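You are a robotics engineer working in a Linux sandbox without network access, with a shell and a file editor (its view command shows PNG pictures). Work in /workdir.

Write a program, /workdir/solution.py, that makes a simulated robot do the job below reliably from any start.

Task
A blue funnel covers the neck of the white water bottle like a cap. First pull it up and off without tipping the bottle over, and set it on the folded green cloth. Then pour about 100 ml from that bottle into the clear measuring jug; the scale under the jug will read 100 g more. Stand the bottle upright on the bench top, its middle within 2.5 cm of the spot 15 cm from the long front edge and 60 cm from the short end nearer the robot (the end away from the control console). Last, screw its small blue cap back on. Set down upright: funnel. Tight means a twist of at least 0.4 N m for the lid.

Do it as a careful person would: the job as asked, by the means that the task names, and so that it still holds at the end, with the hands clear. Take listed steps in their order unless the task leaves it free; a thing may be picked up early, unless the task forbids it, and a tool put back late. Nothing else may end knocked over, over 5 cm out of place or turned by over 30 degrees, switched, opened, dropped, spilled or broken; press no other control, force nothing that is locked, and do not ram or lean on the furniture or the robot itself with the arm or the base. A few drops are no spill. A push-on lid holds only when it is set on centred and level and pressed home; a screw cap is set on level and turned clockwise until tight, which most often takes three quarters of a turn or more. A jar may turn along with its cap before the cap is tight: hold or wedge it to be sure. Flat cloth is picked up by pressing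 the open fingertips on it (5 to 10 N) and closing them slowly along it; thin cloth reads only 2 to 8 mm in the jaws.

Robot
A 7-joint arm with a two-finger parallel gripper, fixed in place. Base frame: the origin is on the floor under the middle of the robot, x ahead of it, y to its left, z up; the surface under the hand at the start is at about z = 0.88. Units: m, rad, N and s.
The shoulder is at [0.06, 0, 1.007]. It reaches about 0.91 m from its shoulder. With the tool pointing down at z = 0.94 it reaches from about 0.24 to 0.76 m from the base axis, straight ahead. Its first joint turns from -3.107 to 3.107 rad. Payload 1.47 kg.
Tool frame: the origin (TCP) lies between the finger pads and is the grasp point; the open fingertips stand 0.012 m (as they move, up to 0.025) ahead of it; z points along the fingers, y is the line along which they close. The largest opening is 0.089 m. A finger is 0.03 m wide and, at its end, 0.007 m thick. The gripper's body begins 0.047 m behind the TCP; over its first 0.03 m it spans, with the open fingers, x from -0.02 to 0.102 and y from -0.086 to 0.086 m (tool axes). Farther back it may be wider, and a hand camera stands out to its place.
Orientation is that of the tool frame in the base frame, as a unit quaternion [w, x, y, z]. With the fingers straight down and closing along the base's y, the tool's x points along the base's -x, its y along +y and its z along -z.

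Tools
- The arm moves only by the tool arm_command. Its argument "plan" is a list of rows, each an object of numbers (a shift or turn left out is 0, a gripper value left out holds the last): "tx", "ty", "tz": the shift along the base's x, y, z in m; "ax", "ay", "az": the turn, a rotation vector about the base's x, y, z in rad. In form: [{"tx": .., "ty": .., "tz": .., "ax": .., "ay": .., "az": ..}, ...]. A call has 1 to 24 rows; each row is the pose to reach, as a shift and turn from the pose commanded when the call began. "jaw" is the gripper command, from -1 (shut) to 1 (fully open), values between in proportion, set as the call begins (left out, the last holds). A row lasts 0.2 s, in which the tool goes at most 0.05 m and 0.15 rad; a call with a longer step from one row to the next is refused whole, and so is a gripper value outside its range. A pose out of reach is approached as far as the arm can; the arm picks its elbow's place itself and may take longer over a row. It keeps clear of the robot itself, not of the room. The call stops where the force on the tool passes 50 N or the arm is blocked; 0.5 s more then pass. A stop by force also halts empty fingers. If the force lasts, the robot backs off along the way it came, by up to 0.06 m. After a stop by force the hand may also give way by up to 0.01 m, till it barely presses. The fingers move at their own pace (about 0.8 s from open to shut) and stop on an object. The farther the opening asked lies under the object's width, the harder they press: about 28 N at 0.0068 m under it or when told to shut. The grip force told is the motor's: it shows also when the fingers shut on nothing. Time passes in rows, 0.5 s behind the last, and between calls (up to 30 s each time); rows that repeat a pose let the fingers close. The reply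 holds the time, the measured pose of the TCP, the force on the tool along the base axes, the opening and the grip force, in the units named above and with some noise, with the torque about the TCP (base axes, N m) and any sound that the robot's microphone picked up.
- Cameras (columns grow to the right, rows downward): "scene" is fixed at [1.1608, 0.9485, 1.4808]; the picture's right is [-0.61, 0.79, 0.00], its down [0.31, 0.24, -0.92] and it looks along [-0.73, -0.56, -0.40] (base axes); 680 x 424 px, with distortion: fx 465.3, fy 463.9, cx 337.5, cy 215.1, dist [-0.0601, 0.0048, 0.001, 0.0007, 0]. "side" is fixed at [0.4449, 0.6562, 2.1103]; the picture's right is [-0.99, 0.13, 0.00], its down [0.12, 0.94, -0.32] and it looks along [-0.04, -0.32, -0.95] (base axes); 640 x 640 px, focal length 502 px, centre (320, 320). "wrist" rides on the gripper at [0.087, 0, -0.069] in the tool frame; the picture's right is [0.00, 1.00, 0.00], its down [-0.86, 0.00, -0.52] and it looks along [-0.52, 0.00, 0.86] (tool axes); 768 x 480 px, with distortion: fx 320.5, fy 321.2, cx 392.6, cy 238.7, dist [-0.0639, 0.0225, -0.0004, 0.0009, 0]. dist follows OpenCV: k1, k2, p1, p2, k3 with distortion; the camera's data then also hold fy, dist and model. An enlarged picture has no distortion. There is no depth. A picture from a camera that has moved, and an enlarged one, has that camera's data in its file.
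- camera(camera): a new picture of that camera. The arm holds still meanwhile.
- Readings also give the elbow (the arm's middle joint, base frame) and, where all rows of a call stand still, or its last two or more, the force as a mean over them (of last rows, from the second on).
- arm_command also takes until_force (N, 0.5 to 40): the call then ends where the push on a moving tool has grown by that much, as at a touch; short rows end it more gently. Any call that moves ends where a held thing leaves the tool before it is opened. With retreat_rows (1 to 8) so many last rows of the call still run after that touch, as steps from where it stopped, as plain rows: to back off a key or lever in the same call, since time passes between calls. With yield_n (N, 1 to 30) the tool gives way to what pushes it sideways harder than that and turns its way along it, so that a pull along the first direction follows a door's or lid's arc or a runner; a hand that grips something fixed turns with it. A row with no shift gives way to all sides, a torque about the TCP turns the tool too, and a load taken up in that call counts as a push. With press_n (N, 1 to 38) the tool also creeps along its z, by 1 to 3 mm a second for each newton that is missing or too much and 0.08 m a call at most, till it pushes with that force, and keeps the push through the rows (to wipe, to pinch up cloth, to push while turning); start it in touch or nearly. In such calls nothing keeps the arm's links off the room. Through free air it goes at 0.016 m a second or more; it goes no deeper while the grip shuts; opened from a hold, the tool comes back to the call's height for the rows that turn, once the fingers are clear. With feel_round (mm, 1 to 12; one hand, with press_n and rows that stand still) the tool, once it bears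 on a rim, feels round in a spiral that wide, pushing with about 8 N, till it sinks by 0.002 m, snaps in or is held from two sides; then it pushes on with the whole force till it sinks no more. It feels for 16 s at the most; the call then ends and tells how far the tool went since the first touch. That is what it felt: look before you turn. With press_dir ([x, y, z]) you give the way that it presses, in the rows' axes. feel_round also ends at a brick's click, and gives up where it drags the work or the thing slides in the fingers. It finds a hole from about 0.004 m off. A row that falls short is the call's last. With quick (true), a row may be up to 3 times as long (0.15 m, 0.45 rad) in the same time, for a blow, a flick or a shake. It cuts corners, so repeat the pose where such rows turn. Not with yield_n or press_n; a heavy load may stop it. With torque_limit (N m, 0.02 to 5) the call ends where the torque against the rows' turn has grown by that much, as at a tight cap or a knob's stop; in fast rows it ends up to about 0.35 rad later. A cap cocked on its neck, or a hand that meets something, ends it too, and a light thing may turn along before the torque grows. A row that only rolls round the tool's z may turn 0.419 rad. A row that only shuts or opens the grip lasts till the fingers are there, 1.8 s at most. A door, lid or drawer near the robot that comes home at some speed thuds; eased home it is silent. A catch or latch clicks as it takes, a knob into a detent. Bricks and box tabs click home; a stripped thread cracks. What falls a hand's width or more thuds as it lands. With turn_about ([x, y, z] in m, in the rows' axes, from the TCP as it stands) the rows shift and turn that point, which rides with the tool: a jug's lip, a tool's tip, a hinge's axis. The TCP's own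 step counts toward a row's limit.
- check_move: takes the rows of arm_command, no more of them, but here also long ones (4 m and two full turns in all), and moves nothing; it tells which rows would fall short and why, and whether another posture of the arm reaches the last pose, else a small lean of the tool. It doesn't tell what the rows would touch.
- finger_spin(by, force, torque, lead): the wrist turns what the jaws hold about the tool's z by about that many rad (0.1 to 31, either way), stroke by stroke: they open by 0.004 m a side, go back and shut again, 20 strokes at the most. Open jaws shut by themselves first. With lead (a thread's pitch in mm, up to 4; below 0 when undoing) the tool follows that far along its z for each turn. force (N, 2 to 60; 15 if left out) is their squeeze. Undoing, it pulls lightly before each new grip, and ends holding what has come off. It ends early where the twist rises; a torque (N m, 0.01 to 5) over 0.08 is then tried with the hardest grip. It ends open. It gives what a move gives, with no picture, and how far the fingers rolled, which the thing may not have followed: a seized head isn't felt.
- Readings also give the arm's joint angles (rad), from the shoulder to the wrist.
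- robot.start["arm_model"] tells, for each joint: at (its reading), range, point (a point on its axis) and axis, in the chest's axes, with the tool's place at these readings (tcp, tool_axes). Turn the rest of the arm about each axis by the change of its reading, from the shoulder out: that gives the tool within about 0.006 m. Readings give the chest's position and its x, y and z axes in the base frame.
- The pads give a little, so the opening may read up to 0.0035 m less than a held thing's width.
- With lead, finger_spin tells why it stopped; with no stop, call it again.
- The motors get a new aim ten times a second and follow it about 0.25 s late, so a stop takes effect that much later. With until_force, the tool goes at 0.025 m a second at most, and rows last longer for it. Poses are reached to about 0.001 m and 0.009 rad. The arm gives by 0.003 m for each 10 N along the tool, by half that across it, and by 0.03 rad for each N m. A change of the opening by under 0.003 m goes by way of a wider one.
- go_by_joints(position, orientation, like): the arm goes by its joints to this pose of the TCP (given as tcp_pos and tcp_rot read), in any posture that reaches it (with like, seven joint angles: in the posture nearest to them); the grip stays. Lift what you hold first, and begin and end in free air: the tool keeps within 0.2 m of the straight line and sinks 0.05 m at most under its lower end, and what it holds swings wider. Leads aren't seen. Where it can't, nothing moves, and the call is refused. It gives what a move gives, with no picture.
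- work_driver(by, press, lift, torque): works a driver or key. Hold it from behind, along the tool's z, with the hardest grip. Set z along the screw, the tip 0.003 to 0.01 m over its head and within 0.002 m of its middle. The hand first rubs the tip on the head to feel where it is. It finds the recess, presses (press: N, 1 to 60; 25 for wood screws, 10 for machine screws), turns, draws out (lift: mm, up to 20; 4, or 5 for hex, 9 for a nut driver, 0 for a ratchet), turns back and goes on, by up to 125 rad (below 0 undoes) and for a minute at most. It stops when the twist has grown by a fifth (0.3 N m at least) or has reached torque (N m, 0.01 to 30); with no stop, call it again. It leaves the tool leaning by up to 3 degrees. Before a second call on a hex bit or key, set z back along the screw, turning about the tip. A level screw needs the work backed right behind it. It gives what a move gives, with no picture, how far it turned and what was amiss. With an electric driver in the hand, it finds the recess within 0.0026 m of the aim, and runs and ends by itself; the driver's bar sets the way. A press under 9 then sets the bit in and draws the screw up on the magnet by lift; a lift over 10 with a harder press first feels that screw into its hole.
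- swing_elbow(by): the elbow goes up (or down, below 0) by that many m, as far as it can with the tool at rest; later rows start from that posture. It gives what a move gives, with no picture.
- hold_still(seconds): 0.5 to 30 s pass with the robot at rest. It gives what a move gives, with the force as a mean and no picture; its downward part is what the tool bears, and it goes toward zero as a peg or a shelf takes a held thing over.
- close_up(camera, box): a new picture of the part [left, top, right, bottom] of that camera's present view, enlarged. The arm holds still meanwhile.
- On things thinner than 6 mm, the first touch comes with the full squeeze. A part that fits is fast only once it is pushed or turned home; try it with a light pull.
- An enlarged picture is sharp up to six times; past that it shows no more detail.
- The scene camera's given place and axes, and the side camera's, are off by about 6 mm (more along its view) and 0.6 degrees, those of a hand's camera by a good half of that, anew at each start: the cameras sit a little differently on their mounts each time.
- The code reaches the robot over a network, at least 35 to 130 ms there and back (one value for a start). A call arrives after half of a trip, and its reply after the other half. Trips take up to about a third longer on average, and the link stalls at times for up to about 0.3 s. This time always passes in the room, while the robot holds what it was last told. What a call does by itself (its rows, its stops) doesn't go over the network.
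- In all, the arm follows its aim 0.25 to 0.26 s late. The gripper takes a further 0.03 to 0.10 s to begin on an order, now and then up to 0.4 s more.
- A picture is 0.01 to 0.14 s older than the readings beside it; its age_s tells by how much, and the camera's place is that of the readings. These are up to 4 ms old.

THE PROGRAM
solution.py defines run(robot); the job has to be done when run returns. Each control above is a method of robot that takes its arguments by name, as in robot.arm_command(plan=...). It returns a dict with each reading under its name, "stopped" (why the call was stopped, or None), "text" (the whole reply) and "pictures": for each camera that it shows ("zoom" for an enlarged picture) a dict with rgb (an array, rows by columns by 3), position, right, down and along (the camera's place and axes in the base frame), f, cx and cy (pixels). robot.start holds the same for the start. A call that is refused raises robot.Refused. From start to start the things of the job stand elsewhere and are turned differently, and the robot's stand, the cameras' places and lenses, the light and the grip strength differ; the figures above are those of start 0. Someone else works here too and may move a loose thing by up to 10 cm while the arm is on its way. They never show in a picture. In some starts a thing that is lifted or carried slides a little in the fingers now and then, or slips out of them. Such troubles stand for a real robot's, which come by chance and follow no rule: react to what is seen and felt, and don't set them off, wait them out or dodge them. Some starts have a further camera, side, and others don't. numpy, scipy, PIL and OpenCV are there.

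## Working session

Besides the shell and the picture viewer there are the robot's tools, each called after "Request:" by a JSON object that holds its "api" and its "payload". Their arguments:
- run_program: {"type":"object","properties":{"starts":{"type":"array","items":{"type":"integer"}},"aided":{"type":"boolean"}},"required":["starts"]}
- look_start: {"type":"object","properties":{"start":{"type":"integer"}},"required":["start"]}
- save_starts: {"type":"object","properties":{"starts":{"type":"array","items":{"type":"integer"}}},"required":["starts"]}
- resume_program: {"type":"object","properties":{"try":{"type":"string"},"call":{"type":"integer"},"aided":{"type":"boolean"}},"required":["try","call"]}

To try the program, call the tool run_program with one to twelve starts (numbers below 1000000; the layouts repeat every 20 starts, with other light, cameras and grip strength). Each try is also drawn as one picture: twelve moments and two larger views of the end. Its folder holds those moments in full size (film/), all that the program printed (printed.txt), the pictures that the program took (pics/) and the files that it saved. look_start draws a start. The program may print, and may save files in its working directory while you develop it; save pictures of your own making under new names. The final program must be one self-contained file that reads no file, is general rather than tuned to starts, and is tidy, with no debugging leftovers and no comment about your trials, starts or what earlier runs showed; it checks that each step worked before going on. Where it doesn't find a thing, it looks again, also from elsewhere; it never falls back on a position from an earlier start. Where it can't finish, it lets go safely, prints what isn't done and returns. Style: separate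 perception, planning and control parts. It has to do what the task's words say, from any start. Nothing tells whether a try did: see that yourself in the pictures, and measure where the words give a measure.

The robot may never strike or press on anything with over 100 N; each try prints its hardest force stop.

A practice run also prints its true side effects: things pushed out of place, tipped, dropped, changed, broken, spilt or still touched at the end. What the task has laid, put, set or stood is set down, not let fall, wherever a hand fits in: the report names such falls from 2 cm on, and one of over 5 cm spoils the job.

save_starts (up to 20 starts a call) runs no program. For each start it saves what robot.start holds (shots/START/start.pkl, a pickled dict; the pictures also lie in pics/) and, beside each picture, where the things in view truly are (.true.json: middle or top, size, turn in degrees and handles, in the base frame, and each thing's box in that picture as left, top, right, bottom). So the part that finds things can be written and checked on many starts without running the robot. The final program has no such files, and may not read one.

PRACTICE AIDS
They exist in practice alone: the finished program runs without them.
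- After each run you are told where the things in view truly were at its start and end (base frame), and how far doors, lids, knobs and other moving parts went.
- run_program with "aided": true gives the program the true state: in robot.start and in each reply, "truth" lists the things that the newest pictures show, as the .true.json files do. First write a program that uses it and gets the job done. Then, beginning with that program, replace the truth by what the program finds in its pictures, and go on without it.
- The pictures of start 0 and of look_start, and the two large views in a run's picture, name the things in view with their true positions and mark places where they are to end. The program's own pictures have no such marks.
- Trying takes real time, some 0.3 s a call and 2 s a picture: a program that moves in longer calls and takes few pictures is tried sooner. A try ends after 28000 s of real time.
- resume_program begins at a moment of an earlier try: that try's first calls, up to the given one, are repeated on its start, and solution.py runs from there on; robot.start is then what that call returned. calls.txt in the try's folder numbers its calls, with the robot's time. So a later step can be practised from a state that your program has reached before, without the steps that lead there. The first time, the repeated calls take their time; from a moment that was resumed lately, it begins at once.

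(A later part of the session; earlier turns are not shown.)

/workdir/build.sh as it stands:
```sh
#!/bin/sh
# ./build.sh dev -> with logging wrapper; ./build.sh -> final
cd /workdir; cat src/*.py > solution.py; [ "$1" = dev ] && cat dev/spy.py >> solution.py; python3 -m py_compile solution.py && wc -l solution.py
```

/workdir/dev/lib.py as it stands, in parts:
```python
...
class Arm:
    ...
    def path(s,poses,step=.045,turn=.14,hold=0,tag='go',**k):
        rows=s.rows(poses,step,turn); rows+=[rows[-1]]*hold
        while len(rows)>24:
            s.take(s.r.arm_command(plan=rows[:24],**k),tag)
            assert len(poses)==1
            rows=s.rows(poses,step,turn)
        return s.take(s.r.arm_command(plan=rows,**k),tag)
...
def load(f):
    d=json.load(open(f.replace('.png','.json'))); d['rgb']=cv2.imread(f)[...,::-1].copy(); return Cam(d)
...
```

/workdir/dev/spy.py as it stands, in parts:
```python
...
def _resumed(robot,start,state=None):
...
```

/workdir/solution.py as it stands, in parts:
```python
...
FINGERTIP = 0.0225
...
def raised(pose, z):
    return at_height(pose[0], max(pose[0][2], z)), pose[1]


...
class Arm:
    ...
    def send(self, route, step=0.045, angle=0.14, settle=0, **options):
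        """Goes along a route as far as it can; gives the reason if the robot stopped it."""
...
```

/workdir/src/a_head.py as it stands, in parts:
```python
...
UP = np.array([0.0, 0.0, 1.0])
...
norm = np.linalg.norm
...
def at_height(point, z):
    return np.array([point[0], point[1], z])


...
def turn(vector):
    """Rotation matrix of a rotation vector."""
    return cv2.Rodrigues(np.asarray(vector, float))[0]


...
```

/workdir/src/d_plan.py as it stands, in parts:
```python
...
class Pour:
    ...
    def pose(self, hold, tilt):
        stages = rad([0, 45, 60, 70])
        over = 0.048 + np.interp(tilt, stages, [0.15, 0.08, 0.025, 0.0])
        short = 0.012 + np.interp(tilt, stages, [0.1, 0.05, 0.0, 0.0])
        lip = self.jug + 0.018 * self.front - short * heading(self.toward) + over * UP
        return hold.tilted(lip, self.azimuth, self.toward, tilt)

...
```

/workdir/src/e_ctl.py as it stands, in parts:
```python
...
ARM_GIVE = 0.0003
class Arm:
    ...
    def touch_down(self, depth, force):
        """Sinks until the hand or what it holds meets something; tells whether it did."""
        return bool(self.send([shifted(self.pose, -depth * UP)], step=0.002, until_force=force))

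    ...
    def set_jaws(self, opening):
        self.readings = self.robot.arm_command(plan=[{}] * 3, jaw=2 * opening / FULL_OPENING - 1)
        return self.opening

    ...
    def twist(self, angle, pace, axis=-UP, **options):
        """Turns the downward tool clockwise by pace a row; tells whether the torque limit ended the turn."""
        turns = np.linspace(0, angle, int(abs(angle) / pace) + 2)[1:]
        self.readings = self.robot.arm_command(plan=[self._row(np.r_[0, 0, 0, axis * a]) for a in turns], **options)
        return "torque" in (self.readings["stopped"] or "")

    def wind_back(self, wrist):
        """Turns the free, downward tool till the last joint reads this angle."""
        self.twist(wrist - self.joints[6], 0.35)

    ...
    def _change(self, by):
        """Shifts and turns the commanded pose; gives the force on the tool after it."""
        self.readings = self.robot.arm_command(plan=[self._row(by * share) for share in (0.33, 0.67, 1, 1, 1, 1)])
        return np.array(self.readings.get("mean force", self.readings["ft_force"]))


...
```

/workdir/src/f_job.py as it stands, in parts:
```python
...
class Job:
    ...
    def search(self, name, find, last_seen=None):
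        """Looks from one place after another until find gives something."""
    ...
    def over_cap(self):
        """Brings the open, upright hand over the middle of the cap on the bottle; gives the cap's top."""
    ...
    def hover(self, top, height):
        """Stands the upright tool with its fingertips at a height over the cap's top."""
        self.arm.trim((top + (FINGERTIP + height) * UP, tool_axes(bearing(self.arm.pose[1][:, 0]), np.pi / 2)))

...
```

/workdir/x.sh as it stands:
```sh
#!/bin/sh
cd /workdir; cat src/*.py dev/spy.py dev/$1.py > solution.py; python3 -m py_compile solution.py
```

View /tmp/r.png

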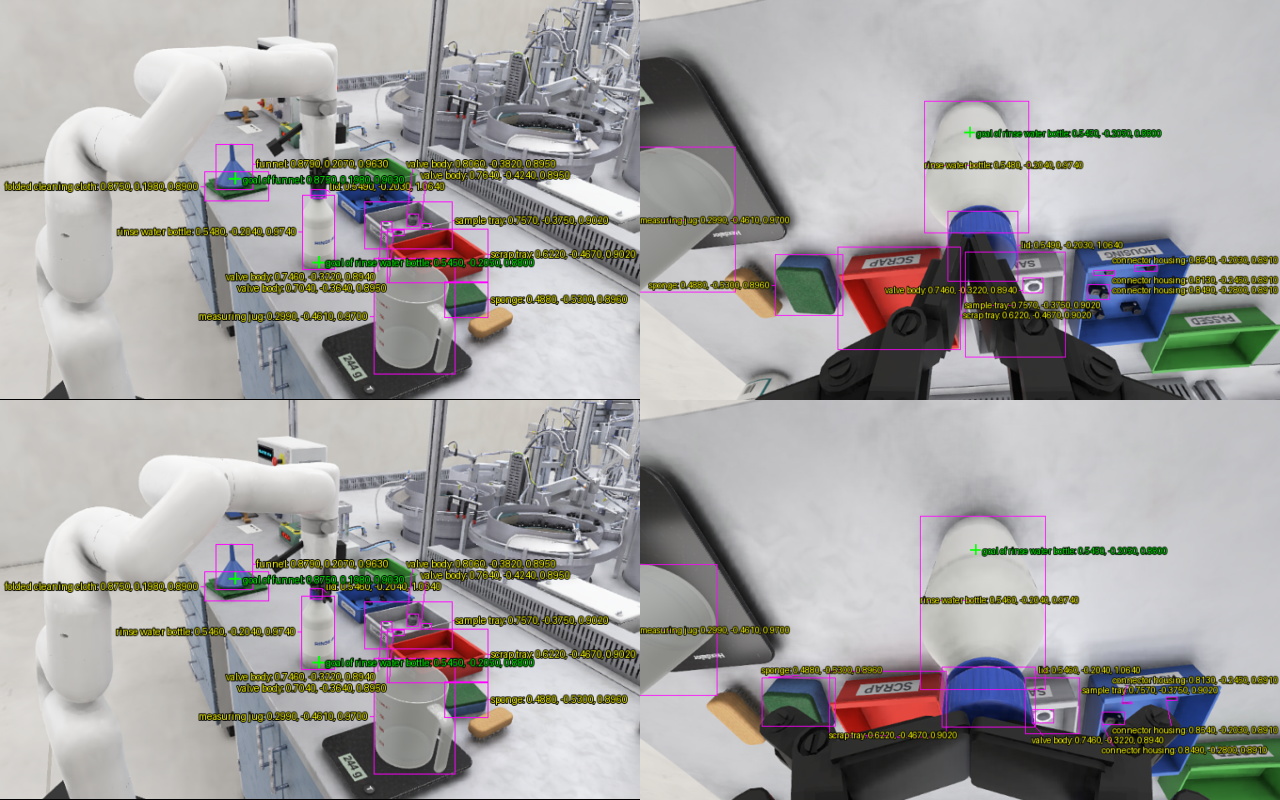

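```bash
cd /workdir; python3 - <<'E'
import glob,re
for f in sorted(glob.glob('runs/0[23]*/log.txt')):
    t=open(f).read()
    if '== tighten_cap' not in t: continue
    out=[]
    for seg in t.split('== tighten_cap')[1:]:
        for l in seg.split('\n'):
            if l.startswith('== ') and not any(x in l for x in('enter','search')): break
            m=re.search(r'\[([-\d. ,e]+)\] F \[([-\d. ,e]+)\] T.* w ([\d.]+)',l)
            if m:
                F=[float(x) for x in m[2].replace(',',' ').split()]; p=[float(x) for x in m[1].replace(',',' ').split()]
                if F[2]>8 or 'torque_limit' in l:
                    out.append(('T' if 'torque_limit' in l else '')+('*' if 'stopped' in l else '')+'%.0f/%.1f/%.0f'%(F[2],1000*float(m[3]),1000*(p[2]-1.09)))
    print(f[5:-8],' '.join(out))
E
python3 - <<'E'
import glob,os
# number of over_cap zoom pairs after the last plain wrist picture but one
for r in sorted(glob.glob('/workdir/runs/03[235]_start*')+glob.glob('/workdir/runs/04[01]_start*')):
    L=[l.split() for l in open(r+'/calls.txt')]
    names=[l[3] for l in L]
    n=sum(1 for i in range(len(names)-3) if names[i]=='close_up' and names[i+3]=='close_up' and names[i+1]==names[i+2]=='arm_command' and float(L[i+1][1])-float(L[i][1])>4.5 and i>max(j for j,x in enumerate(names[:-1]) if x=='camera'))
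    print(os.path.basename(r)[:3]+'_'+r.split('start')[1],n,end='; ')
E
```

```text
024_start3 9/13.7/7 22/13.7/6 34/14.4/6 42/14.8/6 45/14.8/6 48/15.5/6 T*3/13.8/7
025_start101 10/13.7/7 21/14.4/6 32/14.4/6 42/14.8/6 46/15.3/6 46/15.3/6 T*3/13.6/7
025_start102 9/14.4/7 21/14.4/6 30/16.6/4 41/17.6/4 44/18.3/3 48/18.6/3 T46/19.4/2 9/14.1/6 23/14.4/6 33/15.0/6 42/15.4/6 46/15.7/6 46/15.7/6 47/15.7/6 T*4/14.1/7
025_start104 11/14.4/7 22/14.4/6 35/15.3/6 42/15.6/6 45/15.6/6 47/16.1/6 T*3/14.6/7
025_start105 11/13.8/7 23/13.9/7 33/14.4/6 40/15.2/6 44/15.2/6 47/15.1/6 48/15.1/6 46/15.1/6 47/15.1/6 T*3/13.5/7
025_start106 10/13.6/6 20/13.6/6 33/14.2/6 41/14.3/6 45/14.7/6 46/14.7/6 T*2/13.1/7
025_start107 9/13.7/7 21/13.7/7 33/14.4/6 44/15.0/6 46/15.1/6 47/15.1/6 T*3/13.5/7
025_start109 11/13.9/7 23/14.1/6 35/14.7/6 41/14.7/6 45/15.3/6 45/15.3/6 48/15.3/6 T*2/13.5/7
026_start108 10/14.6/7 20/14.6/6 32/16.9/4 40/17.9/3 44/18.4/3 46/18.9/3 47/19.4/3 47/19.4/3 T46/19.4/2 10/14.5/7 21/14.5/6 33/16.5/4 41/17.3/4 45/17.8/3 45/17.8/3 47/18.6/3 47/18.6/3 T45/19.5/2 10/14.2/7 21/14.5/6 34/14.7/6 42/15.6/6 44/15.6/6 47/15.6/6 T*3/14.0/7
026_start110 12/13.6/7 19/13.6/6 31/13.9/6 41/14.8/6 46/15.4/6 46/15.4/6 47/15.4/6 T*3/13.4/7
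026_start111 10/13.1/7 22/13.4/6 32/14.1/6 43/14.7/6 45/14.7/6 45/14.7/6 46/14.7/6 T*2/13.6/7
026_start112 10/13.4/7 20/13.5/6 31/13.8/6 44/14.8/6 46/14.8/6 45/14.8/6 46/14.8/6 47/14.8/6 T*4/13.1/7
026_start113 10/13.5/7 22/13.5/6 33/14.1/6 41/14.4/6 45/14.9/6 46/14.9/6 T*2/13.6/7
026_start114 9/13.4/7 21/13.4/6 34/14.5/6 42/14.7/6 44/14.7/6 47/14.7/6 T*4/13.5/7
026_start116 9/13.4/7 22/14.2/6 31/14.5/6 43/15.1/6 46/15.1/6 46/15.1/6 47/15.1/6 T*2/13.4/7
026_start117 10/14.2/7 22/15.1/6 31/15.1/4 41/16.4/3 45/16.8/3 45/16.8/3 47/17.2/3 T*4/12.5/5
026_start118 9/14.2/6 20/14.5/6 34/17.8/4 40/17.3/4 44/16.9/4 45/16.9/4 48/16.4/4 47/16.4/4 T45/18.0/3 8/13.9/6 22/14.1/6 35/14.5/6 44/14.7/6 47/15.1/6 T*3/13.8/7
026_start119 9/14.3/7 20/14.3/7 33/14.5/6 41/15.1/6 45/15.4/6 47/15.4/6 T*3/13.9/7
026_start120 8/13.5/7 23/13.8/7 33/14.4/6 42/14.7/6 45/14.7/6 47/15.1/6 T*3/13.7/7
027_start115 10/13.8/6 21/14.0/6 33/14.4/6 42/14.8/6 46/15.1/6 47/15.1/6 T*2/13.7/7
027_start221 10/13.8/7 19/14.1/6 32/14.3/6 43/14.8/6 45/14.8/6 46/15.3/6 47/15.3/6 T*3/13.7/7
027_start242 10/14.3/7 19/14.4/6 32/16.3/4 40/18.0/3 45/18.8/3 46/18.8/3 46/18.8/3 47/19.3/3 T*4/14.0/5
027_start264 12/14.4/7 24/14.5/6 33/14.5/6 44/15.7/6 46/15.7/6 46/15.7/6 45/15.7/6 47/15.8/6 T*2/14.6/7
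027_start285 11/13.6/7 22/13.9/6 32/14.2/6 43/15.0/6 45/15.0/6 44/15.0/6 48/15.4/6 46/15.4/6 T*3/13.4/7
027_start306 10/14.6/7 20/14.6/7 33/14.9/6 41/15.2/6 47/15.5/6 47/15.5/6 46/15.5/6 T*3/14.0/7
027_start349 11/14.5/7 22/14.8/6 33/14.8/6 43/15.5/6 44/15.5/6 47/15.8/6 T*2/14.5/7
027_start372 9/13.6/7 21/14.1/6 33/14.1/6 43/14.7/6 45/14.7/6 46/14.7/6 T*3/13.5/7
027_start419 10/13.7/7 20/13.7/6 31/14.1/6 42/14.7/6 45/14.7/6 48/15.1/6 T*2/13.6/7
028_start203 11/14.6/7 22/14.6/6 32/14.8/6 41/15.0/6 44/15.0/6 45/15.7/6 47/15.7/6 T*2/13.9/7
028_start306 10/13.4/6 20/13.4/7 31/14.8/6 42/14.8/6 45/14.8/6 47/14.8/6 T*4/13.8/7
028_start327 10/13.5/7 21/13.5/6 31/14.4/6 43/14.7/6 46/14.7/6 47/15.1/6 T*2/13.8/7
028_start398 10/13.5/7 20/13.5/6 32/14.2/6 41/14.8/6 45/14.8/6 48/15.1/6 46/15.0/6 46/15.0/6 T*2/13.7/7
028_start440 9/13.6/7 20/13.8/6 33/14.2/6 43/14.7/6 47/15.2/6 T*4/13.5/7
028_start461 10/13.5/7 20/14.0/6 33/14.4/6 42/14.9/6 44/14.9/6 46/15.1/6 49/15.1/6 46/15.1/6 48/15.1/6 T*3/13.5/7
028_start483 9/14.4/7 22/14.4/6 33/15.1/6 43/15.8/6 45/15.8/6 48/15.9/6 T*3/14.3/7
028_start505 9/13.8/7 22/13.9/6 35/14.4/6 44/14.6/6 46/14.6/6 46/15.1/6 T*2/13.7/7
028_start530 10/13.9/7 21/14.4/6 32/14.7/6 42/14.5/6 46/15.4/6 46/15.4/6 46/15.4/6 T*3/13.5/7
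028_start551 9/13.7/7 22/14.0/6 32/14.0/6 44/14.9/6 45/14.9/6 46/14.9/6 T*2/13.0/7
028_start573 9/14.4/7 22/14.9/7 34/14.9/6 44/15.3/6 46/15.5/6 46/15.5/6 46/15.5/6 47/15.5/6 46/15.5/6 47/15.5/6 T*4/14.0/7
028_start596 9/13.5/7 21/13.5/6 33/14.5/6 42/14.6/6 46/15.4/6 47/15.4/6 T*2/13.6/7
029_start327 10/13.7/7 20/13.7/6 33/14.6/6 41/14.9/6 45/14.9/6 46/15.2/6 T*2/13.7/7
029_start551 9/13.5/7 22/14.1/6 35/14.6/6 42/14.5/6 46/14.5/6 T*2/13.5/7
030_start17 11/14.8/7 21/14.8/6 32/14.8/6 44/15.3/6 45/15.5/6 45/15.5/6 46/15.5/6 46/15.5/6 T*2/13.9/7
030_start327 9/13.4/7 21/13.4/6 33/14.3/6 43/14.6/6 46/14.9/6 46/14.9/6 T*3/13.7/7
030_start505 11/13.7/7 21/13.7/7 32/14.4/6 42/14.7/6 45/14.7/6 46/15.1/6 47/15.1/6 T*3/13.4/7
038_start1015 10/13.6/7 20/14.2/6 33/14.6/6 42/14.7/6 46/15.2/6 T*2/13.8/7
038_start1026 9/13.5/7 21/13.5/6 32/13.9/6 43/14.9/6 46/14.9/6 46/14.9/6 46/14.9/6 T*2/13.5/7
038_start1029 11/14.6/7 21/14.8/6 33/17.7/4 41/16.6/4 44/17.3/3 44/17.5/3 48/18.4/3 47/17.4/3 T46/18.9/3 11/14.6/6 20/14.7/6 30/14.7/4 42/16.9/3 44/17.0/3 48/17.7/3 46/17.7/3 47/17.7/3 T*6/14.2/5
038_start109 12/13.9/7 20/14.4/6 31/15.9/4 39/17.2/4 45/18.1/3 48/18.2/3 45/18.2/3 47/18.2/3 T46/19.9/3 10/14.4/7 23/14.4/6 34/15.0/6 44/15.5/6 45/15.5/6 47/15.5/6 48/15.7/6 46/15.4/6 T*2/13.8/7
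038_start3003 11/14.5/7 21/14.7/6 30/16.3/4 39/16.4/3 45/17.6/3 46/18.1/3 48/18.1/3 T*5/13.4/5
038_start3004 11/14.3/7 23/14.3/6 35/14.8/6 42/15.4/6 45/15.4/6 47/15.4/6 T*2/14.0/7
038_start3007 9/13.6/7 21/14.2/6 34/14.6/6 43/14.9/6 46/15.2/6 T*3/13.8/7
038_start3009 11/14.0/7 22/14.6/6 33/14.6/6 43/15.5/6 45/15.5/6 46/15.5/6 47/16.0/6 T*2/13.9/7
032_1012 2; 032_1013 2; 032_1014 2; 032_1015 2; 032_1016 2; 032_1017 3; 032_1018 2; 032_1019 2; 032_1020 2; 032_1021 2; 032_1022 2; 032_1024 2; 033_1023 3; 033_1025 2; 033_1026 2; 033_1027 2; 033_1028 2; 033_1029 2; 033_1030 2; 033_1031 2; 033_2313 2; 033_4720 2; 033_7774 2; 033_9158 2; 035_3001 2; 035_3002 2; 035_3003 2; 035_3004 2; 035_3005 2; 035_3006 2; 035_3007 2; 035_3008 2; 035_3009 2; 035_3010 2; 035_3011 2; 035_4720 2; 040_5012 3; 040_5013 2; 040_5014 2; 040_5015 2; 040_5016 2; 040_5017 2; 040_5018 2; 040_5019 2; 040_5020 2; 040_5021 2; 040_5022 2; 040_5023 2; 041_10477 3; 041_6004 3; 041_6005 2; 041_6006 2; 041_6007 2; 041_6008 2; 041_6009 2; 041_6010 2; 041_6011 2; 041_7103 3; 041_8215 2; 041_9342 5; 
```

```bash
cd /workdir; ls dev; ls runs/038_start1029/*.pkl runs/038_start3007/*.pkl runs/038_start109/*.pkl| xargs -n1 basename | tr '\n' ' '; grep -n -A60 "== tighten_cap" runs/038_start1029/log.txt | cut -c1-230 | head -60; grep -n "== tighten_cap" -B1 runs/038_start{109,3007,3003,3004,1015}/log.txt | cut -c1-80
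```

```text
__pycache__
ed.py
final_032_033.py
final_035.py
final_040.py
jugscore.py
jugscore2.py
lib.py
ocr0.py
off.py
rep.py
seq.py
sheet.py
spy.py
steplift_probe.py
t1.py
t10.py
t11.py
t12.py
t13.py
t14.py
t15.py
t16.py
t17.py
t18.py
t19.py
t2.py
t20.py
t21.py
t3.py
t30.py
t31.py
t32.py
t33.py
t34.py
t35.py
t36.py
t37.py
t38.py
t39.py
t40.py
t41.py
x1.py
x2.py
x3.py
x4.py
x5.py
x6.py
x_blind.py
x_moved.py
xsight.py
meta.pkl state_0.pkl state_141.pkl state_150.pkl state_153.pkl state_176.pkl state_18.pkl state_185.pkl state_188.pkl state_220.pkl state_242.pkl state_45.pkl state_46.pkl state_55.pkl state_83.pkl meta.pkl state_0.pkl state_111.pkl state_176.pkl state_18.pkl state_187.pkl state_190.pkl state_226.pkl state_247.pkl state_45.pkl state_46.pkl state_55.pkl state_70.pkl state_76.pkl state_83.pkl meta.pkl state_0.pkl state_147.pkl state_156.pkl state_159.pkl state_18.pkl state_196.pkl state_216.pkl state_45.pkl state_46.pkl state_55.pkl state_83.pkl 438:== tighten_cap
439- 243 arm_c 3 {'jaw': 0.1910112359550562} 395.9  [0.4212, 0.1848, 1.1075] F [0.04, 0.09, 0.06] T [0.01, 0.01, 0.01] lean [0.4 0.1] w 0.0533 q [ 0.2 -0.3  0.2  1.9  0.1  1.5  2.1] 
440-== enter
441- 244 check every row is in reach
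442- 245 arm_c 5  397.6  [0.4208, 0.1831, 1.1806] F [-0.35, 0.12, 0.67] T [0.02, -0.02, -0.03] lean [0.4 0.1] w 0.0533 q [ 0.2 -0.2  0.3  1.6  0.   1.7  2.1] 
443- 246 go_by 0  400.3  [0.4187, 0.1833, 1.1817] F [-0.5, -0.2, -0.1] T [-0.03, -0.01, -0.01] lean [0.2 0.1] w 0.0533 q [ 0.4 -0.2  0.1  1.6  0.   1.7  0.5] 
444- 247 hold_ 0 {'seconds': 0.5} 401.4  [0.4188, 0.1832, 1.1817] F [0.21, 0.0, -0.53] T [0.0, 0.02, 0.01] lean [0.2 0.1] w 0.0533 q [ 0.4 -0.2  0.1  1.6  0.   1.7  0.5] 
445- 248 check every row is in reach
446-   way 1.98 [ 0.5 -0.2 -0.   1.6 -0.   1.7  0.5] 
447- 249 arm_c 4  402.9  [0.4191, 0.1833, 1.1253] F [0.04, -0.18, -0.37] T [-0.02, 0.0, 0.01] lean [-0.  -0.2] w 0.0533 q [ 0.5 -0.2 -0.   1.8 -0.   1.5  0.5] 
448- 250 close_up
449-   > find_capped_bottle [0.4201 0.1836 0.88  ]
450- 251 arm_c 24  408.8  [0.4194, 0.1843, 1.1236] F [0.3, 0.3, 0.2] T [0.03, 0.01, -0.01] lean [ 0.3 -0. ] w 0.0533 q [ 0.8 -0.2 -0.2  1.8 -0.1  1.5 -2.6] 
451- 252 arm_c 2  409.8  [0.4195, 0.1843, 1.1235] F [-0.16, -0.46, -0.08] T [-0.01, -0.01, 0.0] lean [ 0.3 -0. ] w 0.0533 q [ 0.8 -0.2 -0.2  1.8 -0.1  1.5 -2.6] 
452- 253 close_up
453-   > find_capped_bottle [0.4213 0.1845 0.88  ]
454- 254 arm_c 3 {'jaw': -0.6853932584269662} 411.8  [0.4195, 0.1843, 1.1235] F [0.09, 0.03, 0.01] T [-0.03, -0.02, -0.01] lean [ 0.3 -0. ] w 0.0139 q [ 0.8 -0.2 -0.2  1.8 -0.1  1.5 -2.6] 
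455- 255 arm_c 4  413.2  [0.4197, 0.1827, 1.102] F [-0.05, -0.07, -0.22] T [-0.01, 0.01, -0.02] lean [-0.3 -0.1] w 0.0139 q [ 0.8 -0.3 -0.2  1.9 -0.1  1.5 -2.6] 
456- 256 arm_c 3  414.4  [0.4208, 0.1846, 1.1023] F [0.15, -0.08, -0.2] T [0.0, 0.03, 0.0] lean [-0.1 -0.1] w 0.0139 q [ 0.8 -0.2 -0.2  1.9 -0.1  1.5 -2.6] 
457- 257 arm_c 3  415.6  [0.4208, 0.1847, 1.1013] F [0.03, 0.08, -0.05] T [0.03, 0.0, 0.0] lean [0.2 0.3] w 0.0139 q [ 0.8 -0.3 -0.2  1.9 -0.1  1.5 -2.6] 
458- 258 arm_c 3  416.8  [0.4214, 0.184, 1.1013] F [-0.14, -0.25, 0.04] T [0.0, 0.04, 0.03] lean [ 0.3 -0.5] w 0.0139 q [ 0.8 -0.2 -0.2  1.9 -0.1  1.5 -2.6] 
459- 259 arm_c 7 {'until_force': 3.0} 418.4 stopped in row 5: the force on the tool changed  [0.4217, 0.1844, 1.0972] F [0.1, -0.4, -0.3] T [0.0, 0.02, -0.02] lean [ 0.2 -0.3] w 0.0139 q [ 0.8 -0.2 -0.2  1.9 -0.1  1.5 -2.6] {'stop
460- 260 arm_c 6  420.3  [0.4216, 0.1846, 1.0969] F [-0.29, -1.12, 11.01] T [-0.04, 0.1, 0.04] lean [ 0.6 -0.1] w 0.0146 q [ 0.8 -0.3 -0.2  1.9 -0.1  1.5 -2.6] 
461- 261 arm_c 6  422.1  [0.4223, 0.1834, 1.0962] F [-1.15, -0.58, 20.91] T [-0.05, 0.0, 0.01] lean [-0.2  0.8] w 0.0148 q [ 0.8 -0.3 -0.2  1.9 -0.   1.5 -2.6] 
462- 262 arm_c 6  424.5  [0.4227, 0.1808, 1.0938] F [-2.27, -2.51, 32.53] T [-0.15, 0.01, -0.12] lean [-0.2 -0.3] w 0.0177 q [ 0.7 -0.2 -0.2  1.9 -0.1  1.5 -2.6] 
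463-     TRUTH rinse water bottle [0.421, 0.185, 0.974] yaw 100.0 tilt 0
464-     TRUTH lid [0.421, 0.185, 1.064] yaw -69.0 tilt 0
465- 263 arm_c 6  426.3  [0.4231, 0.1802, 1.0936] F [-3.79, -4.6, 41.32] T [-0.1, 0.2, 0.0] lean [-0.  -0.1] w 0.0166 q [ 0.7 -0.2 -0.2  1.9 -0.1  1.5 -2.6] 
466-     TRUTH rinse water bottle [0.421, 0.184, 0.974] yaw 100.0 tilt 0
467- 264 arm_c 6  428.1  [0.4223, 0.1795, 1.0935] F [-0.72, -2.96, 43.65] T [-0.05, 0.07, 0.0] lean [0.  0.5] w 0.0173 q [ 0.7 -0.3 -0.2  1.9 -0.1  1.4 -2.6] 
468-     TRUTH lid [0.421, 0.184, 1.064] yaw -69.0 tilt 0
469- 265 arm_c 6  429.9  [0.4221, 0.1792, 1.0934] F [0.36, 0.03, 44.41] T [0.01, 0.15, 0.05] lean [0.2 0.2] w 0.0175 q [ 0.7 -0.3 -0.2  1.9 -0.1  1.4 -2.6] 
470- 266 arm_c 6  431.7  [0.422, 0.1795, 1.0933] F [1.43, -1.04, 47.79] T [-0.05, 0.04, 0.07] lean [ 0.2 -0.3] w 0.0184 q [ 0.7 -0.3 -0.2  1.9 -0.1  1.5 -2.6] 
471- 267 arm_c 6  433.5  [0.4222, 0.1794, 1.0933] F [0.49, -0.32, 46.9] T [0.02, 0.05, 0.02] lean [-0.  -0.1] w 0.0174 q [ 0.7 -0.3 -0.2  1.9 -0.1  1.5 -2.6] 
472- 268 arm_c 16 {'torque_limit': 0.45} 438.9  [0.4223, 0.1802, 1.0928] F [-1.5, 0.7, 46.1] T [0.06, 0.09, 0.36] lean [-0.  -0.1] w 0.0189 q [ 0.7 -0.2 -0.2  1.9 -0.   1.5 -2. ] 
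473-     TRUTH rinse water bottle [0.421, 0.185, 0.974] yaw 97.0 tilt 0
474-     TRUTH lid [0.421, 0.185, 1.064] yaw -79.0 tilt 0
475- 269 arm_c 6  440.6 stopped in row 6: the held thing left the tool;  [0.4211, 0.1828, 1.0969] F [0.6, 0.29, 1.09] T [-0.02, 0.0, -0.03] lean [0.1 0.1] w 0.0172 q [ 0.7 -0.2 -0.2  1.9 -0.   1.5 -2. ] {'stopped in row 6': 'the h
476- 270 arm_c 3  441.8  [0.422, 0.1822, 1.1147] F [-0.09, -0.12, 0.31] T [0.01, -0.02, -0.03] lean [0.1 0.1] w 0.0143 q [ 0.7 -0.2 -0.2  1.9 -0.   1.5 -2. ] 
477- 271 arm_c 3  443.0  [0.4212, 0.1829, 1.1148] F [-0.51, 0.07, -0.1] T [0.01, 0.02, -0.02] lean [-0.2 -0.3] w 0.0143 q [ 0.7 -0.2 -0.2  1.9 -0.   1.5 -2. ] 
478- 272 arm_c 3 {'jaw': 0.1910112359550562} 444.6  [0.4211, 0.183, 1.1137] F [-0.19, 0.22, -0.17] T [0.01, -0.02, -0.02] lean [-0.2 -0.3] w 0.0533 q [ 0.7 -0.2 -0.2  1.9 -0.   1.5 -2. ] 
479-== enter
480- 273 check every row is in reach
481- 274 arm_c 5  446.3  [0.4208, 0.1824, 1.1832] F [-0.27, -0.02, 0.53] T [0.01, 0.01, 0.01] lean [-0.1 -0.4] w 0.0533 q [ 0.7 -0.2 -0.2  1.6 -0.   1.7 -2. ] 
482- 275 go_by 0  450.1  [0.4206, 0.1846, 1.182] F [0.5, 0.5, 1.0] T [-0.03, -0.01, 0.02] lean [-0.2  0.1] w 0.0533 q [ 0.4 -0.2  0.   1.6  0.   1.7  0.5] 
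483- 276 hold_ 0 {'seconds': 0.5} 451.2  [0.4207, 0.1845, 1.182] F [-0.2, 0.0, 0.21] T [0.02, 0.04, -0.03] lean [-0.2  0.1] w 0.0533 q [ 0.4 -0.2  0.   1.6  0.   1.7  0.5] 
484- 277 check every row is in reach
485-   way 1.97 [ 0.5 -0.2 -0.   1.6 -0.   1.7  0.5] 
486- 278 arm_c 4  452.7  [0.422, 0.1833, 1.1249] F [0.13, 0.34, -0.69] T [-0.01, 0.03, 0.02] lean [ 0.3 -0.2] w 0.0533 q [ 0.4 -0.2  0.   1.8  0.   1.5  0.5] 
487- 279 close_up
488-   > find_capped_bottle [0.4207 0.1842 0.88  ]
489- 280 arm_c 24  458.5  [0.4191, 0.1844, 1.124] F [-0.7, 0.7, -0.9] T [0.02, 0.01, -0.01] lean [ 0.1 -0.1] w 0.0533 q [ 0.8 -0.2 -0.3  1.8 -0.1  1.5 -2.6] 
490- 281 arm_c 2  459.6  [0.4192, 0.1843, 1.1241] F [0.17, 0.21, 0.21] T [-0.01, 0.01, 0.01] lean [ 0.1 -0.1] w 0.0533 q [ 0.8 -0.2 -0.3  1.8 -0.1  1.5 -2.6] 
491- 282 close_up
492-   > find_capped_bottle [0.4216 0.1853 0.88  ]
493- 283 arm_c 3 {'jaw': -0.6853932584269662} 461.6  [0.4192, 0.1843, 1.1241] F [-0.08, 0.13, -0.14] T [-0.01, -0.04, 0.0] lean [ 0.1 -0.1] w 0.0146 q [ 0.8 -0.2 -0.3  1.8 -0.1  1.5 -2.6] 
494- 284 arm_c 4  463.1  [0.4203, 0.1854, 1.1015] F [-0.05, 0.32, -0.02] T [0.01, -0.02, -0.01] lean [ 0.1 -0.1] w 0.0146 q [ 0.8 -0.3 -0.3  1.9 -0.1  1.5 -2.6] 
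495- 285 arm_c 3  464.3  [0.422, 0.1853, 1.1016] F [0.06, 0.17, 0.14] T [0.03, 0.01, 0.01] lean [ 0.1 -0.1] w 0.0146 q [ 0.8 -0.2 -0.3  1.9 -0.1  1.5 -2.6] 
496- 286 arm_c 3  465.5  [0.4213, 0.1835, 1.1015] F [0.03, 0.03, -0.01] T [-0.01, 0.0, 0.02] lean [-0.3  0.2] w 0.0146 q [ 0.8 -0.2 -0.3  1.9 -0.1  1.5 -2.6] 
497- 287 arm_c 3  466.7  [0.4213, 0.1852, 1.1025] F [0.12, -0.22, 0.14] T [0.02, 0.03, 0.03] lean [ 0.1 -0.1] w 0.0146 q [ 0.8 -0.2 -0.3  1.9 -0.1  1.5 -2.6] 
runs/038_start109/log.txt-453- 247 arm_c 4  384.1  [0.4187, 0.1898, 1.1072] F [0
runs/038_start109/log.txt:454:== tighten_cap
--
runs/038_start3007/log.txt-396- 216 arm_c 4  315.5  [0.4166, 0.3328, 1.1082] F [
runs/038_start3007/log.txt:397:== tighten_cap
--
runs/038_start3003/log.txt-432- 234 arm_c 4  364.5  [0.4173, 0.2613, 1.1068] F [
runs/038_start3003/log.txt:433:== tighten_cap
--
runs/038_start3004/log.txt-381- 209 arm_c 4  342.3  [0.4349, 0.0433, 1.1078] F [
runs/038_start3004/log.txt:382:== tighten_cap
--
runs/038_start1015/log.txt-594- 318 arm_c 4  506.7  [0.4733, 0.1962, 1.1059] F [
runs/038_start1015/log.txt:595:== tighten_cap
```

```bash
cd /workdir; cat > dev/x_press.py <<'E'

import glob as _g
def _press(arm, force, twist):
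    z0, w0 = arm.pose[0][2], arm.opening
    axis, lead, wanted = arm.pose[1][:, 2], np.zeros(6), np.r_[-0.007 * UP, 0, 0, 0]
    tr=[]; fold=False
    for _ in range(10):
        push = arm._change(wanted - lead)
        lead, lean = wanted, np.cross(arm.pose[1][:, 2], -UP)
        sink=z0-arm.pose[0][2]
        tr.append('%.0f/%.1f/%.1f'%(push[2],1000*arm.opening,1000*sink))
        if arm.readings["stopped"]:
            return 'STOP '+' '.join(tr)
        if sink>0.0026: fold=True; break
        if push[2] < 3.0 or (abs(push[2] - force) < 1.0 and norm(push[:2]) < 1.5 and norm(lean) < 0.012):
            break
        next_force = min(force, push[2] + 12, (push[2] + 2 * force) / 3)
        wanted = (lead + np.r_[ARM_GIVE * push[:2], 0, lean]) * min(next_force / push[2], 2.5)
    res='FOLD' if fold else 'ok'
    if twist and not fold:
        met = arm.twist(0.6, 0.04, turn(lead[3:]) @ axis, torque_limit=0.45)
        res+=' met' if met else ' SLIP %.2f sink %.1f'%(arm.readings['torque'][2],1000*(z0-arm.pose[0][2]))
    if not arm.readings["stopped"]:
        arm._change(-lead)
    return res+' w0 %.1f '%(1000*w0)+' '.join(tr)
def _run(robot):
    z=robot.start['tcp_pos']
    cands={1029:242,109:247,3007:216,3003:234,3004:209,1015:318}
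    best=None
    for s,c in cands.items():
        f=f'/workdir/runs/038_start{s}/state_{c}.pkl'
        d=norm(_pk.load(open(f,'rb'))[0]['places']['capped bottle'][:2]-np.array(z[:2]))
        if s==START: best=(s,f)
    job=_resumed(robot,*best)
    for rep in range(REPS):
        top=job.over_cap()
        for opening in OPENINGS:
            job.arm.wind_back(-2.6+0.5*rep%3)
            job.arm.set_jaws(opening)
            job.hover(top,0.007)
            job.arm.touch_down(0.012,3.0)
            print(opening,_press(job.arm,47.0,TWIST),flush=True)
            job.hover(at_height(job.arm.pose[0],top[2]),0.02)
            job.arm.set_jaws(0.03)
START,REPS,OPENINGS,TWIST=1029,8,(0.010,0.012,0.014,0.016,0.018,0.020),False
E
./x.sh x_press
```

```text
(no output)
```

Request:
{"api": "resume_program", "payload": {"try": "038_start1029", "call": 242, "aided": true}}

```text
start 1029: the program crashed; ended at 488 s after 64 calls; force stops 0; side effects: none; picture: runs/044_start1029/film.png
truly, at the start (base frame, m): funnel middle [0.405, 0.168, 1.069], turned 130.0 degrees; folded cleaning cloth middle [0.163, 0.602, 0.89], turned -50.0 degrees; rinse water bottle middle [0.411, 0.16, 0.974], turned 130.0 degrees; measuring jug middle [0.674, -0.054, 0.97], turned -45.0 degrees; bench top top [0.212, 0.495, 0.88], turned -45.0 degrees; lid middle [0.29, 0.248, 0.888], turned -45.0 degrees
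truly, at the end (base frame, m): funnel middle [0.152, 0.604, 0.963], turned 146.0 degrees; folded cleaning cloth middle [0.163, 0.602, 0.89], turned -50.0 degrees; rinse water bottle middle [0.421, 0.183, 0.974], turned 99.0 degrees; measuring jug middle [0.674, -0.054, 0.97], turned -45.0 degrees; bench top top [0.212, 0.495, 0.88], turned -45.0 degrees; lid middle [0.421, 0.183, 1.064], turned -71.0 degrees; valve body middle [0.576, 0.35, 0.895], turned -28.0 degrees; valve body middle [0.534, 0.393, 0.894], turned -45.0 degrees; scrap tray middle [0.679, 0.269, 0.902], turned -45.0 degrees; sample tray middle [0.587, 0.403, 0.902], turned -45.0 degrees; connector housing middle [0.457, 0.46, 0.891], turned -42.0 degrees; valve body middle [0.636, 0.41, 0.895], turned 6.0 degrees; valve body middle [0.594, 0.453, 0.895], turned -11.0 degrees; connector housing middle [0.416, 0.501, 0.891], turned -54.0 degrees; sponge middle [0.742, 0.135, 0.896]; connector housing middle [0.492, 0.495, 0.891], turned -60.0 degrees
truly, parts that move: seal test button slides from 0 (shut) to 4 (open) mm: -0 at the start, -0 to -0 on the way, -0 at the end; pressure plate slides from 0 (shut) to 52 (open) mm: 0 at the start, 0 to 0 on the way, 0 at the end; sealing pad slides from 0 (shut) to 4 (open) mm: -0 at the start, -0 to -0 on the way, -0 at the end; sealing screw turns from 0 (shut) to 1980 (open) degrees: 0 at the start, 0 to 0 on the way, 0 at the end; kitchen scale tare button slides from 0 (shut) to 2 (open) mm: -0 at the start, -0 to -0 on the way, -0 at the end
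0.01 ok w0 9.7 11/9.7/0.3 21/9.7/0.5 33/10.1/0.8 41/10.1/1.0 45/10.4/0.9 47/10.4/1.0 46/10.4/0.9
0.012 ok w0 11.7 11/11.7/0.4 23/11.8/0.7 35/11.8/0.9 40/12.4/1.0 45/12.4/1.0 46/12.8/1.1
0.014 ok w0 13.7 13/13.7/0.2 19/13.7/0.4 31/14.1/0.6 42/14.8/0.8 47/14.8/0.9 46/14.8/0.9 48/15.1/0.9
Traceback (most recent call last):
  File "solution.py", line 1839, in run
    try: _run(_Spy(robot))
         ~~~~^^^^^^^^^^^^^
  File "solution.py", line 1884, in _run
    job.hover(at_height(job.arm.pose[0],top[2]),0.02)
    ~~~~~~~~~^^^^^^^^^^^^^^^^^^^^^^^^^^^^^^^^^^^^^^^^
  File "solution.py", line 1694, in hover
    self.arm.trim((top + (FINGERTIP + height) * UP, tool_axes(bearing(self.arm.pose[1][:, 0]), np.pi / 2)))
    ~~~~~~~~~~~~~^^^^^^^^^^^^^^^^^^^^^^^^^^^^^^^^^^^^^^^^^^^^^^^^^^^^^^^^^^^^^^^^^^^^^^^^^^^^^^^^^^^^^^^^^^
  File "solution.py", line 1115, in trim
    self.move(pose, step=0.02)
    ~~~~~~~~~^^^^^^^^^^^^^^^^^
  File "solution.py", line 1106, in move
    raise Trouble(f"a move did not arrive ({stopped or 'out of reach'})")
<run_path>.Trouble: a move did not arrive (stopped in row 3: the held thing left the tool; the commanded pose is now the measured one)
```

```bash
cd /workdir; ./build.sh; r=$(ls -d runs/* | tail -1); echo $r; sort -s -k1,1 $r/printed.txt
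```

```text
1768 solution.py
runs/044_start1029
         ~~~~^^^^^^^^^^^^^
    job.hover(at_height(job.arm.pose[0],top[2]),0.02)
    raise Trouble(f"a move did not arrive ({stopped or 'out of reach'})")
    self.arm.trim((top + (FINGERTIP + height) * UP, tool_axes(bearing(self.arm.pose[1][:, 0]), np.pi / 2)))
    self.move(pose, step=0.02)
    try: _run(_Spy(robot))
    ~~~~~~~~~^^^^^^^^^^^^^^^^^
    ~~~~~~~~~^^^^^^^^^^^^^^^^^^^^^^^^^^^^^^^^^^^^^^^^
    ~~~~~~~~~~~~~^^^^^^^^^^^^^^^^^^^^^^^^^^^^^^^^^^^^^^^^^^^^^^^^^^^^^^^^^^^^^^^^^^^^^^^^^^^^^^^^^^^^^^^^^^
  File "<frozen runpy>", line 203, in _run_module_as_main
  File "<frozen runpy>", line 88, in _run_code
  File "solution.py", line 1839, in run
  File "solution.py", line 1884, in _run
  File "solution.py", line 1694, in hover
  File "solution.py", line 1115, in trim
  File "solution.py", line 1106, in move
0.01 ok w0 9.7 11/9.7/0.3 21/9.7/0.5 33/10.1/0.8 41/10.1/1.0 45/10.4/0.9 47/10.4/1.0 46/10.4/0.9
0.012 ok w0 11.7 11/11.7/0.4 23/11.8/0.7 35/11.8/0.9 40/12.4/1.0 45/12.4/1.0 46/12.8/1.1
0.014 ok w0 13.7 13/13.7/0.2 19/13.7/0.4 31/14.1/0.6 42/14.8/0.8 47/14.8/0.9 46/14.8/0.9 48/15.1/0.9
<run_path>.Trouble: a move did not arrive (stopped in row 3: the held thing left the tool; the commanded pose is now the measured one)
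Traceback (most recent call last):
```

```bash
cd /workdir; md5sum solution.py dev/final_040.py; tail -6 runs/044_start1029/log.txt | cut -c1-220
python3 - <<'E'
p='dev/x_press.py'; t=open(p).read()
t=t.replace("            job.hover(at_height(job.arm.pose[0],top[2]),0.02)\n","            for _ in range(2): job.arm.send([raised(job.arm.pose,top[2]+FINGERTIP+0.015)],step=0.01,settle=1)\n")
open(p,'w').write(t)
E
./x.sh x_press
```

```text
1ea16eac5f80d48ed2f7072a011aebda  solution.py
1ea16eac5f80d48ed2f7072a011aebda  dev/final_040.py
     TRUTH lid [0.422, 0.183, 1.064] yaw -71.0 tilt 0
 61 arm_c 6  483.5  [0.4223, 0.1824, 1.096] F [-2.34, -0.41, 46.38] T [-0.03, 0.14, -0.01] lean [0. 0.] w 0.0148 q [ 0.7 -0.2 -0.2  1.9 -0.1  1.5 -2.6] 
     TRUTH lid [0.421, 0.183, 1.064] yaw -71.0 tilt 0
 62 arm_c 6  485.3  [0.422, 0.1823, 1.096] F [-0.6, -0.7, 47.63] T [-0.05, 0.09, -0.03] lean [ 0.1 -0. ] w 0.0151 q [ 0.7 -0.2 -0.2  1.9 -0.1  1.5 -2.6] 
 63 arm_c 6  487.1  [0.4215, 0.1819, 1.0969] F [0.61, 0.59, 2.54] T [-0.01, 0.01, 0.0] lean [ 0.2 -0.1] w 0.0138 q [ 0.7 -0.3 -0.2  1.9 -0.1  1.5 -2.6] 
 64 arm_c 3  488.1 stopped in row 3: the held thing left the tool;  [0.4207, 0.1825, 1.1077] F [-1.0, -1.25, 0.15] T [0.02, -0.01, -0.01] lean [ 0.2 -0.2] w 0.0138 q [ 0.7 -0.3 -0.2  1.9 -0.1  1.5 -2.6] {'stopped in row 
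```

Request:
{"api": "resume_program", "payload": {"try": "038_start1029", "call": 242, "aided": true}}

```text
start 1029: the program ran to its end; ended at 1691 s after 853 calls; force stops 2, the hardest at 50 N; side effects: none; picture: runs/045_start1029/film.png
truly, at the start (base frame, m): funnel middle [0.405, 0.168, 1.069], turned 130.0 degrees; folded cleaning cloth middle [0.163, 0.602, 0.89], turned -50.0 degrees; rinse water bottle middle [0.411, 0.16, 0.974], turned 130.0 degrees; measuring jug middle [0.674, -0.054, 0.97], turned -45.0 degrees; bench top top [0.212, 0.495, 0.88], turned -45.0 degrees; lid middle [0.29, 0.248, 0.888], turned -45.0 degrees
truly, at the end (base frame, m): funnel middle [0.152, 0.604, 0.963], turned 146.0 degrees; folded cleaning cloth middle [0.163, 0.602, 0.89], turned -50.0 degrees; rinse water bottle middle [0.426, 0.186, 0.974], turned 100.0 degrees; measuring jug middle [0.674, -0.054, 0.97], turned -45.0 degrees; bench top top [0.212, 0.495, 0.88], turned -45.0 degrees; lid middle [0.426, 0.186, 1.064], turned -71.0 degrees; valve body middle [0.576, 0.35, 0.895], turned -28.0 degrees; valve body middle [0.534, 0.393, 0.894], turned -45.0 degrees; scrap tray middle [0.679, 0.269, 0.902], turned -45.0 degrees; sample tray middle [0.587, 0.403, 0.902], turned -45.0 degrees; connector housing middle [0.457, 0.46, 0.891], turned -42.0 degrees; valve body middle [0.636, 0.41, 0.895], turned 6.0 degrees; valve body middle [0.594, 0.453, 0.895], turned -11.0 degrees; sponge middle [0.742, 0.135, 0.896]; connector housing middle [0.416, 0.501, 0.891], turned -54.0 degrees; connector housing middle [0.492, 0.495, 0.891], turned -60.0 degrees
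/14.7/0.8 47/14.7/0.9
0.016 ok w0 16.4 10/16.4/0.3 21/16.7/0.5 33/17.1/1.3 42/17.7/1.5 45/18.0/1.5 47/18.0/1.6
0.018 ok w0 18.0 11/18.4/0.2 21/18.4/0.5 34/18.7/1.7 41/20.4/2.1 44/20.6/2.2 46/20.6/2.3 47/20.4/2.2
0.02 ok w0 20.1 11/20.1/0.2 20/20.6/0.5 32/21.2/0.7 44/20.9/0.8 46/20.9/0.9 47/21.2/0.9
0.01 ok w0 9.6 11/9.6/0.2 21/9.6/0.5 32/9.9/0.7 45/10.5/0.7 46/10.5/0.7 46/10.5/0.7 46/10.5/0.7 47/10.5/0.8
0.012 ok w0 11.7 11/11.7/0.3 21/11.7/0.5 33/12.1/0.7 43/12.5/0.8 46/12.7/0.9 47/12.7/1.1
0.014 ok w0 13.7 8/13.7/0.2 24/13.9/0.4 38/14.6/0.5 43/14.8/0.6 44/14.8/0.7 47/15.4/0.7
0.016 ok w0 15.6 11/15.6/0.3 22/16.0/0.6 34/16.3/1.0 42/17.1/0.8 46/17.1/0.9 46/17.1/1.1 46/17.1/1.1 47/17.1/1.2
0.018 ok w0 17.5 11/17.5/0.3 21/17.8/0.7 33/18.7/0.9 43/19.2/1.1 46/19.5/1.2 47/19.5/1.1 45/19.5/1.0 46/19.5/1.1
0.02 ok w0 19.7 11/19.7/0.2 22/20.3/0.7 32/20.9/1.0 42/21.6/1.1 45/22.0/1.2 47/22.0/1.2
0.01 ok w0 10.0 11/10.0/0.4 20/10.4/0.5 34/10.8/0.6 43/10.6/2.2 44/0.2/1.5 45/0.2/1.5 47/0.2/1.5
0.012 ok w0 12.1 11/12.1/0.5 22/12.1/0.5 32/12.3/0.7 42/12.9/0.9 46/13.2/0.9
0.014 ok w0 14.0 10/14.0/0.4 21/14.4/0.6 33/14.9/0.8 42/15.4/0.9 46/15.6/1.0
0.016 ok w0 15.9 11/15.9/0.3 22/16.3/0.6 33/16.7/0.8 44/17.6/1.0 45/17.6/1.0 46/17.6/1.1 47/17.6/1.0
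0.018 ok w0 18.1 10/18.1/0.2 20/18.4/0.5 34/19.3/0.8 40/19.5/0.8 46/18.9/0.8 48/18.9/0.9
0.02 ok w0 19.9 11/20.4/0.2 22/20.7/0.5 32/20.2/1.4 41/21.5/1.7 47/22.3/1.9
0.01 ok w0 10.2 11/10.2/0.4 21/10.6/0.5 32/8.9/1.5 42/9.6/1.6 46/9.8/1.7 47/9.8/1.7
0.012 ok w0 11.5 10/11.5/0.2 22/12.0/0.5 35/12.5/0.7 42/12.5/0.9 46/12.7/0.9 47/12.7/0.9
0.014 ok w0 13.7 11/13.7/0.3 23/13.9/0.5 33/14.3/0.7 43/14.8/0.9 44/14.8/0.9 46/15.3/1.1
0.016 ok w0 15.4 11/15.4/0.3 22/15.8/0.6 33/16.1/1.0 42/17.2/1.2 47/17.2/1.2 46/17.2/1.2
0.018 ok w0 17.3 10/17.3/0.3 22/18.1/0.8 33/18.6/1.0 43/19.4/1.2 46/19.4/1.2
0.02 ok w0 19.6 10/19.6/0.3 22/19.9/0.6 33/21.0/0.8 42/21.5/1.0 46/22.0/1.1 47/21.4/1.0
0.01 ok w0 10.1 11/10.1/0.4 21/10.4/0.6 33/10.7/0.7 41/9.0/2.1 43/10.1/2.3 46/11.7/2.6 46/11.7/2.6
0.012 ok w0 12.1 11/12.1/0.3 21/12.1/0.5 33/12.1/0.7 43/12.9/0.8 45/13.1/1.0 47/13.1/0.9
0.014 ok w0 14.0 11/14.0/0.2 20/14.0/0.5 33/14.7/0.8 42/15.1/0.9 46/15.1/0.8 47/15.7/0.8 47/15.7/0.8
0.016 ok w0 15.9 10/15.9/0.2 21/16.5/0.7 35/17.0/0.9 42/17.2/0.9 44/17.7/0.9 46/17.7/0.9 47/17.7/0.9
0.018 ok w0 17.8 10/17.8/0.3 22/18.4/0.5 34/19.2/0.9 42/19.1/1.1 46/18.8/1.0 47/18.8/1.0
0.02 ok w0 20.0 11/20.0/-0.2 22/20.7/0.4 32/21.1/0.6 43/20.7/0.7 46/20.7/0.7 47/20.7/0.7
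```

```bash
cd /workdir; ./build.sh; md5sum solution.py; r=$(ls -d runs/* | tail -1); echo $r; awk '{print $1,$2}' $r/printed.txt | sort | uniq -c
```

```text
1768 solution.py
1ea16eac5f80d48ed2f7072a011aebda  solution.py
runs/045_start1029
      8 0.01 ok
      1 0.012 FOLD
      1 0.012 STOP
      6 0.012 ok
      1 0.014 STOP
      7 0.014 ok
      8 0.016 ok
      8 0.018 ok
      8 0.02 ok
```

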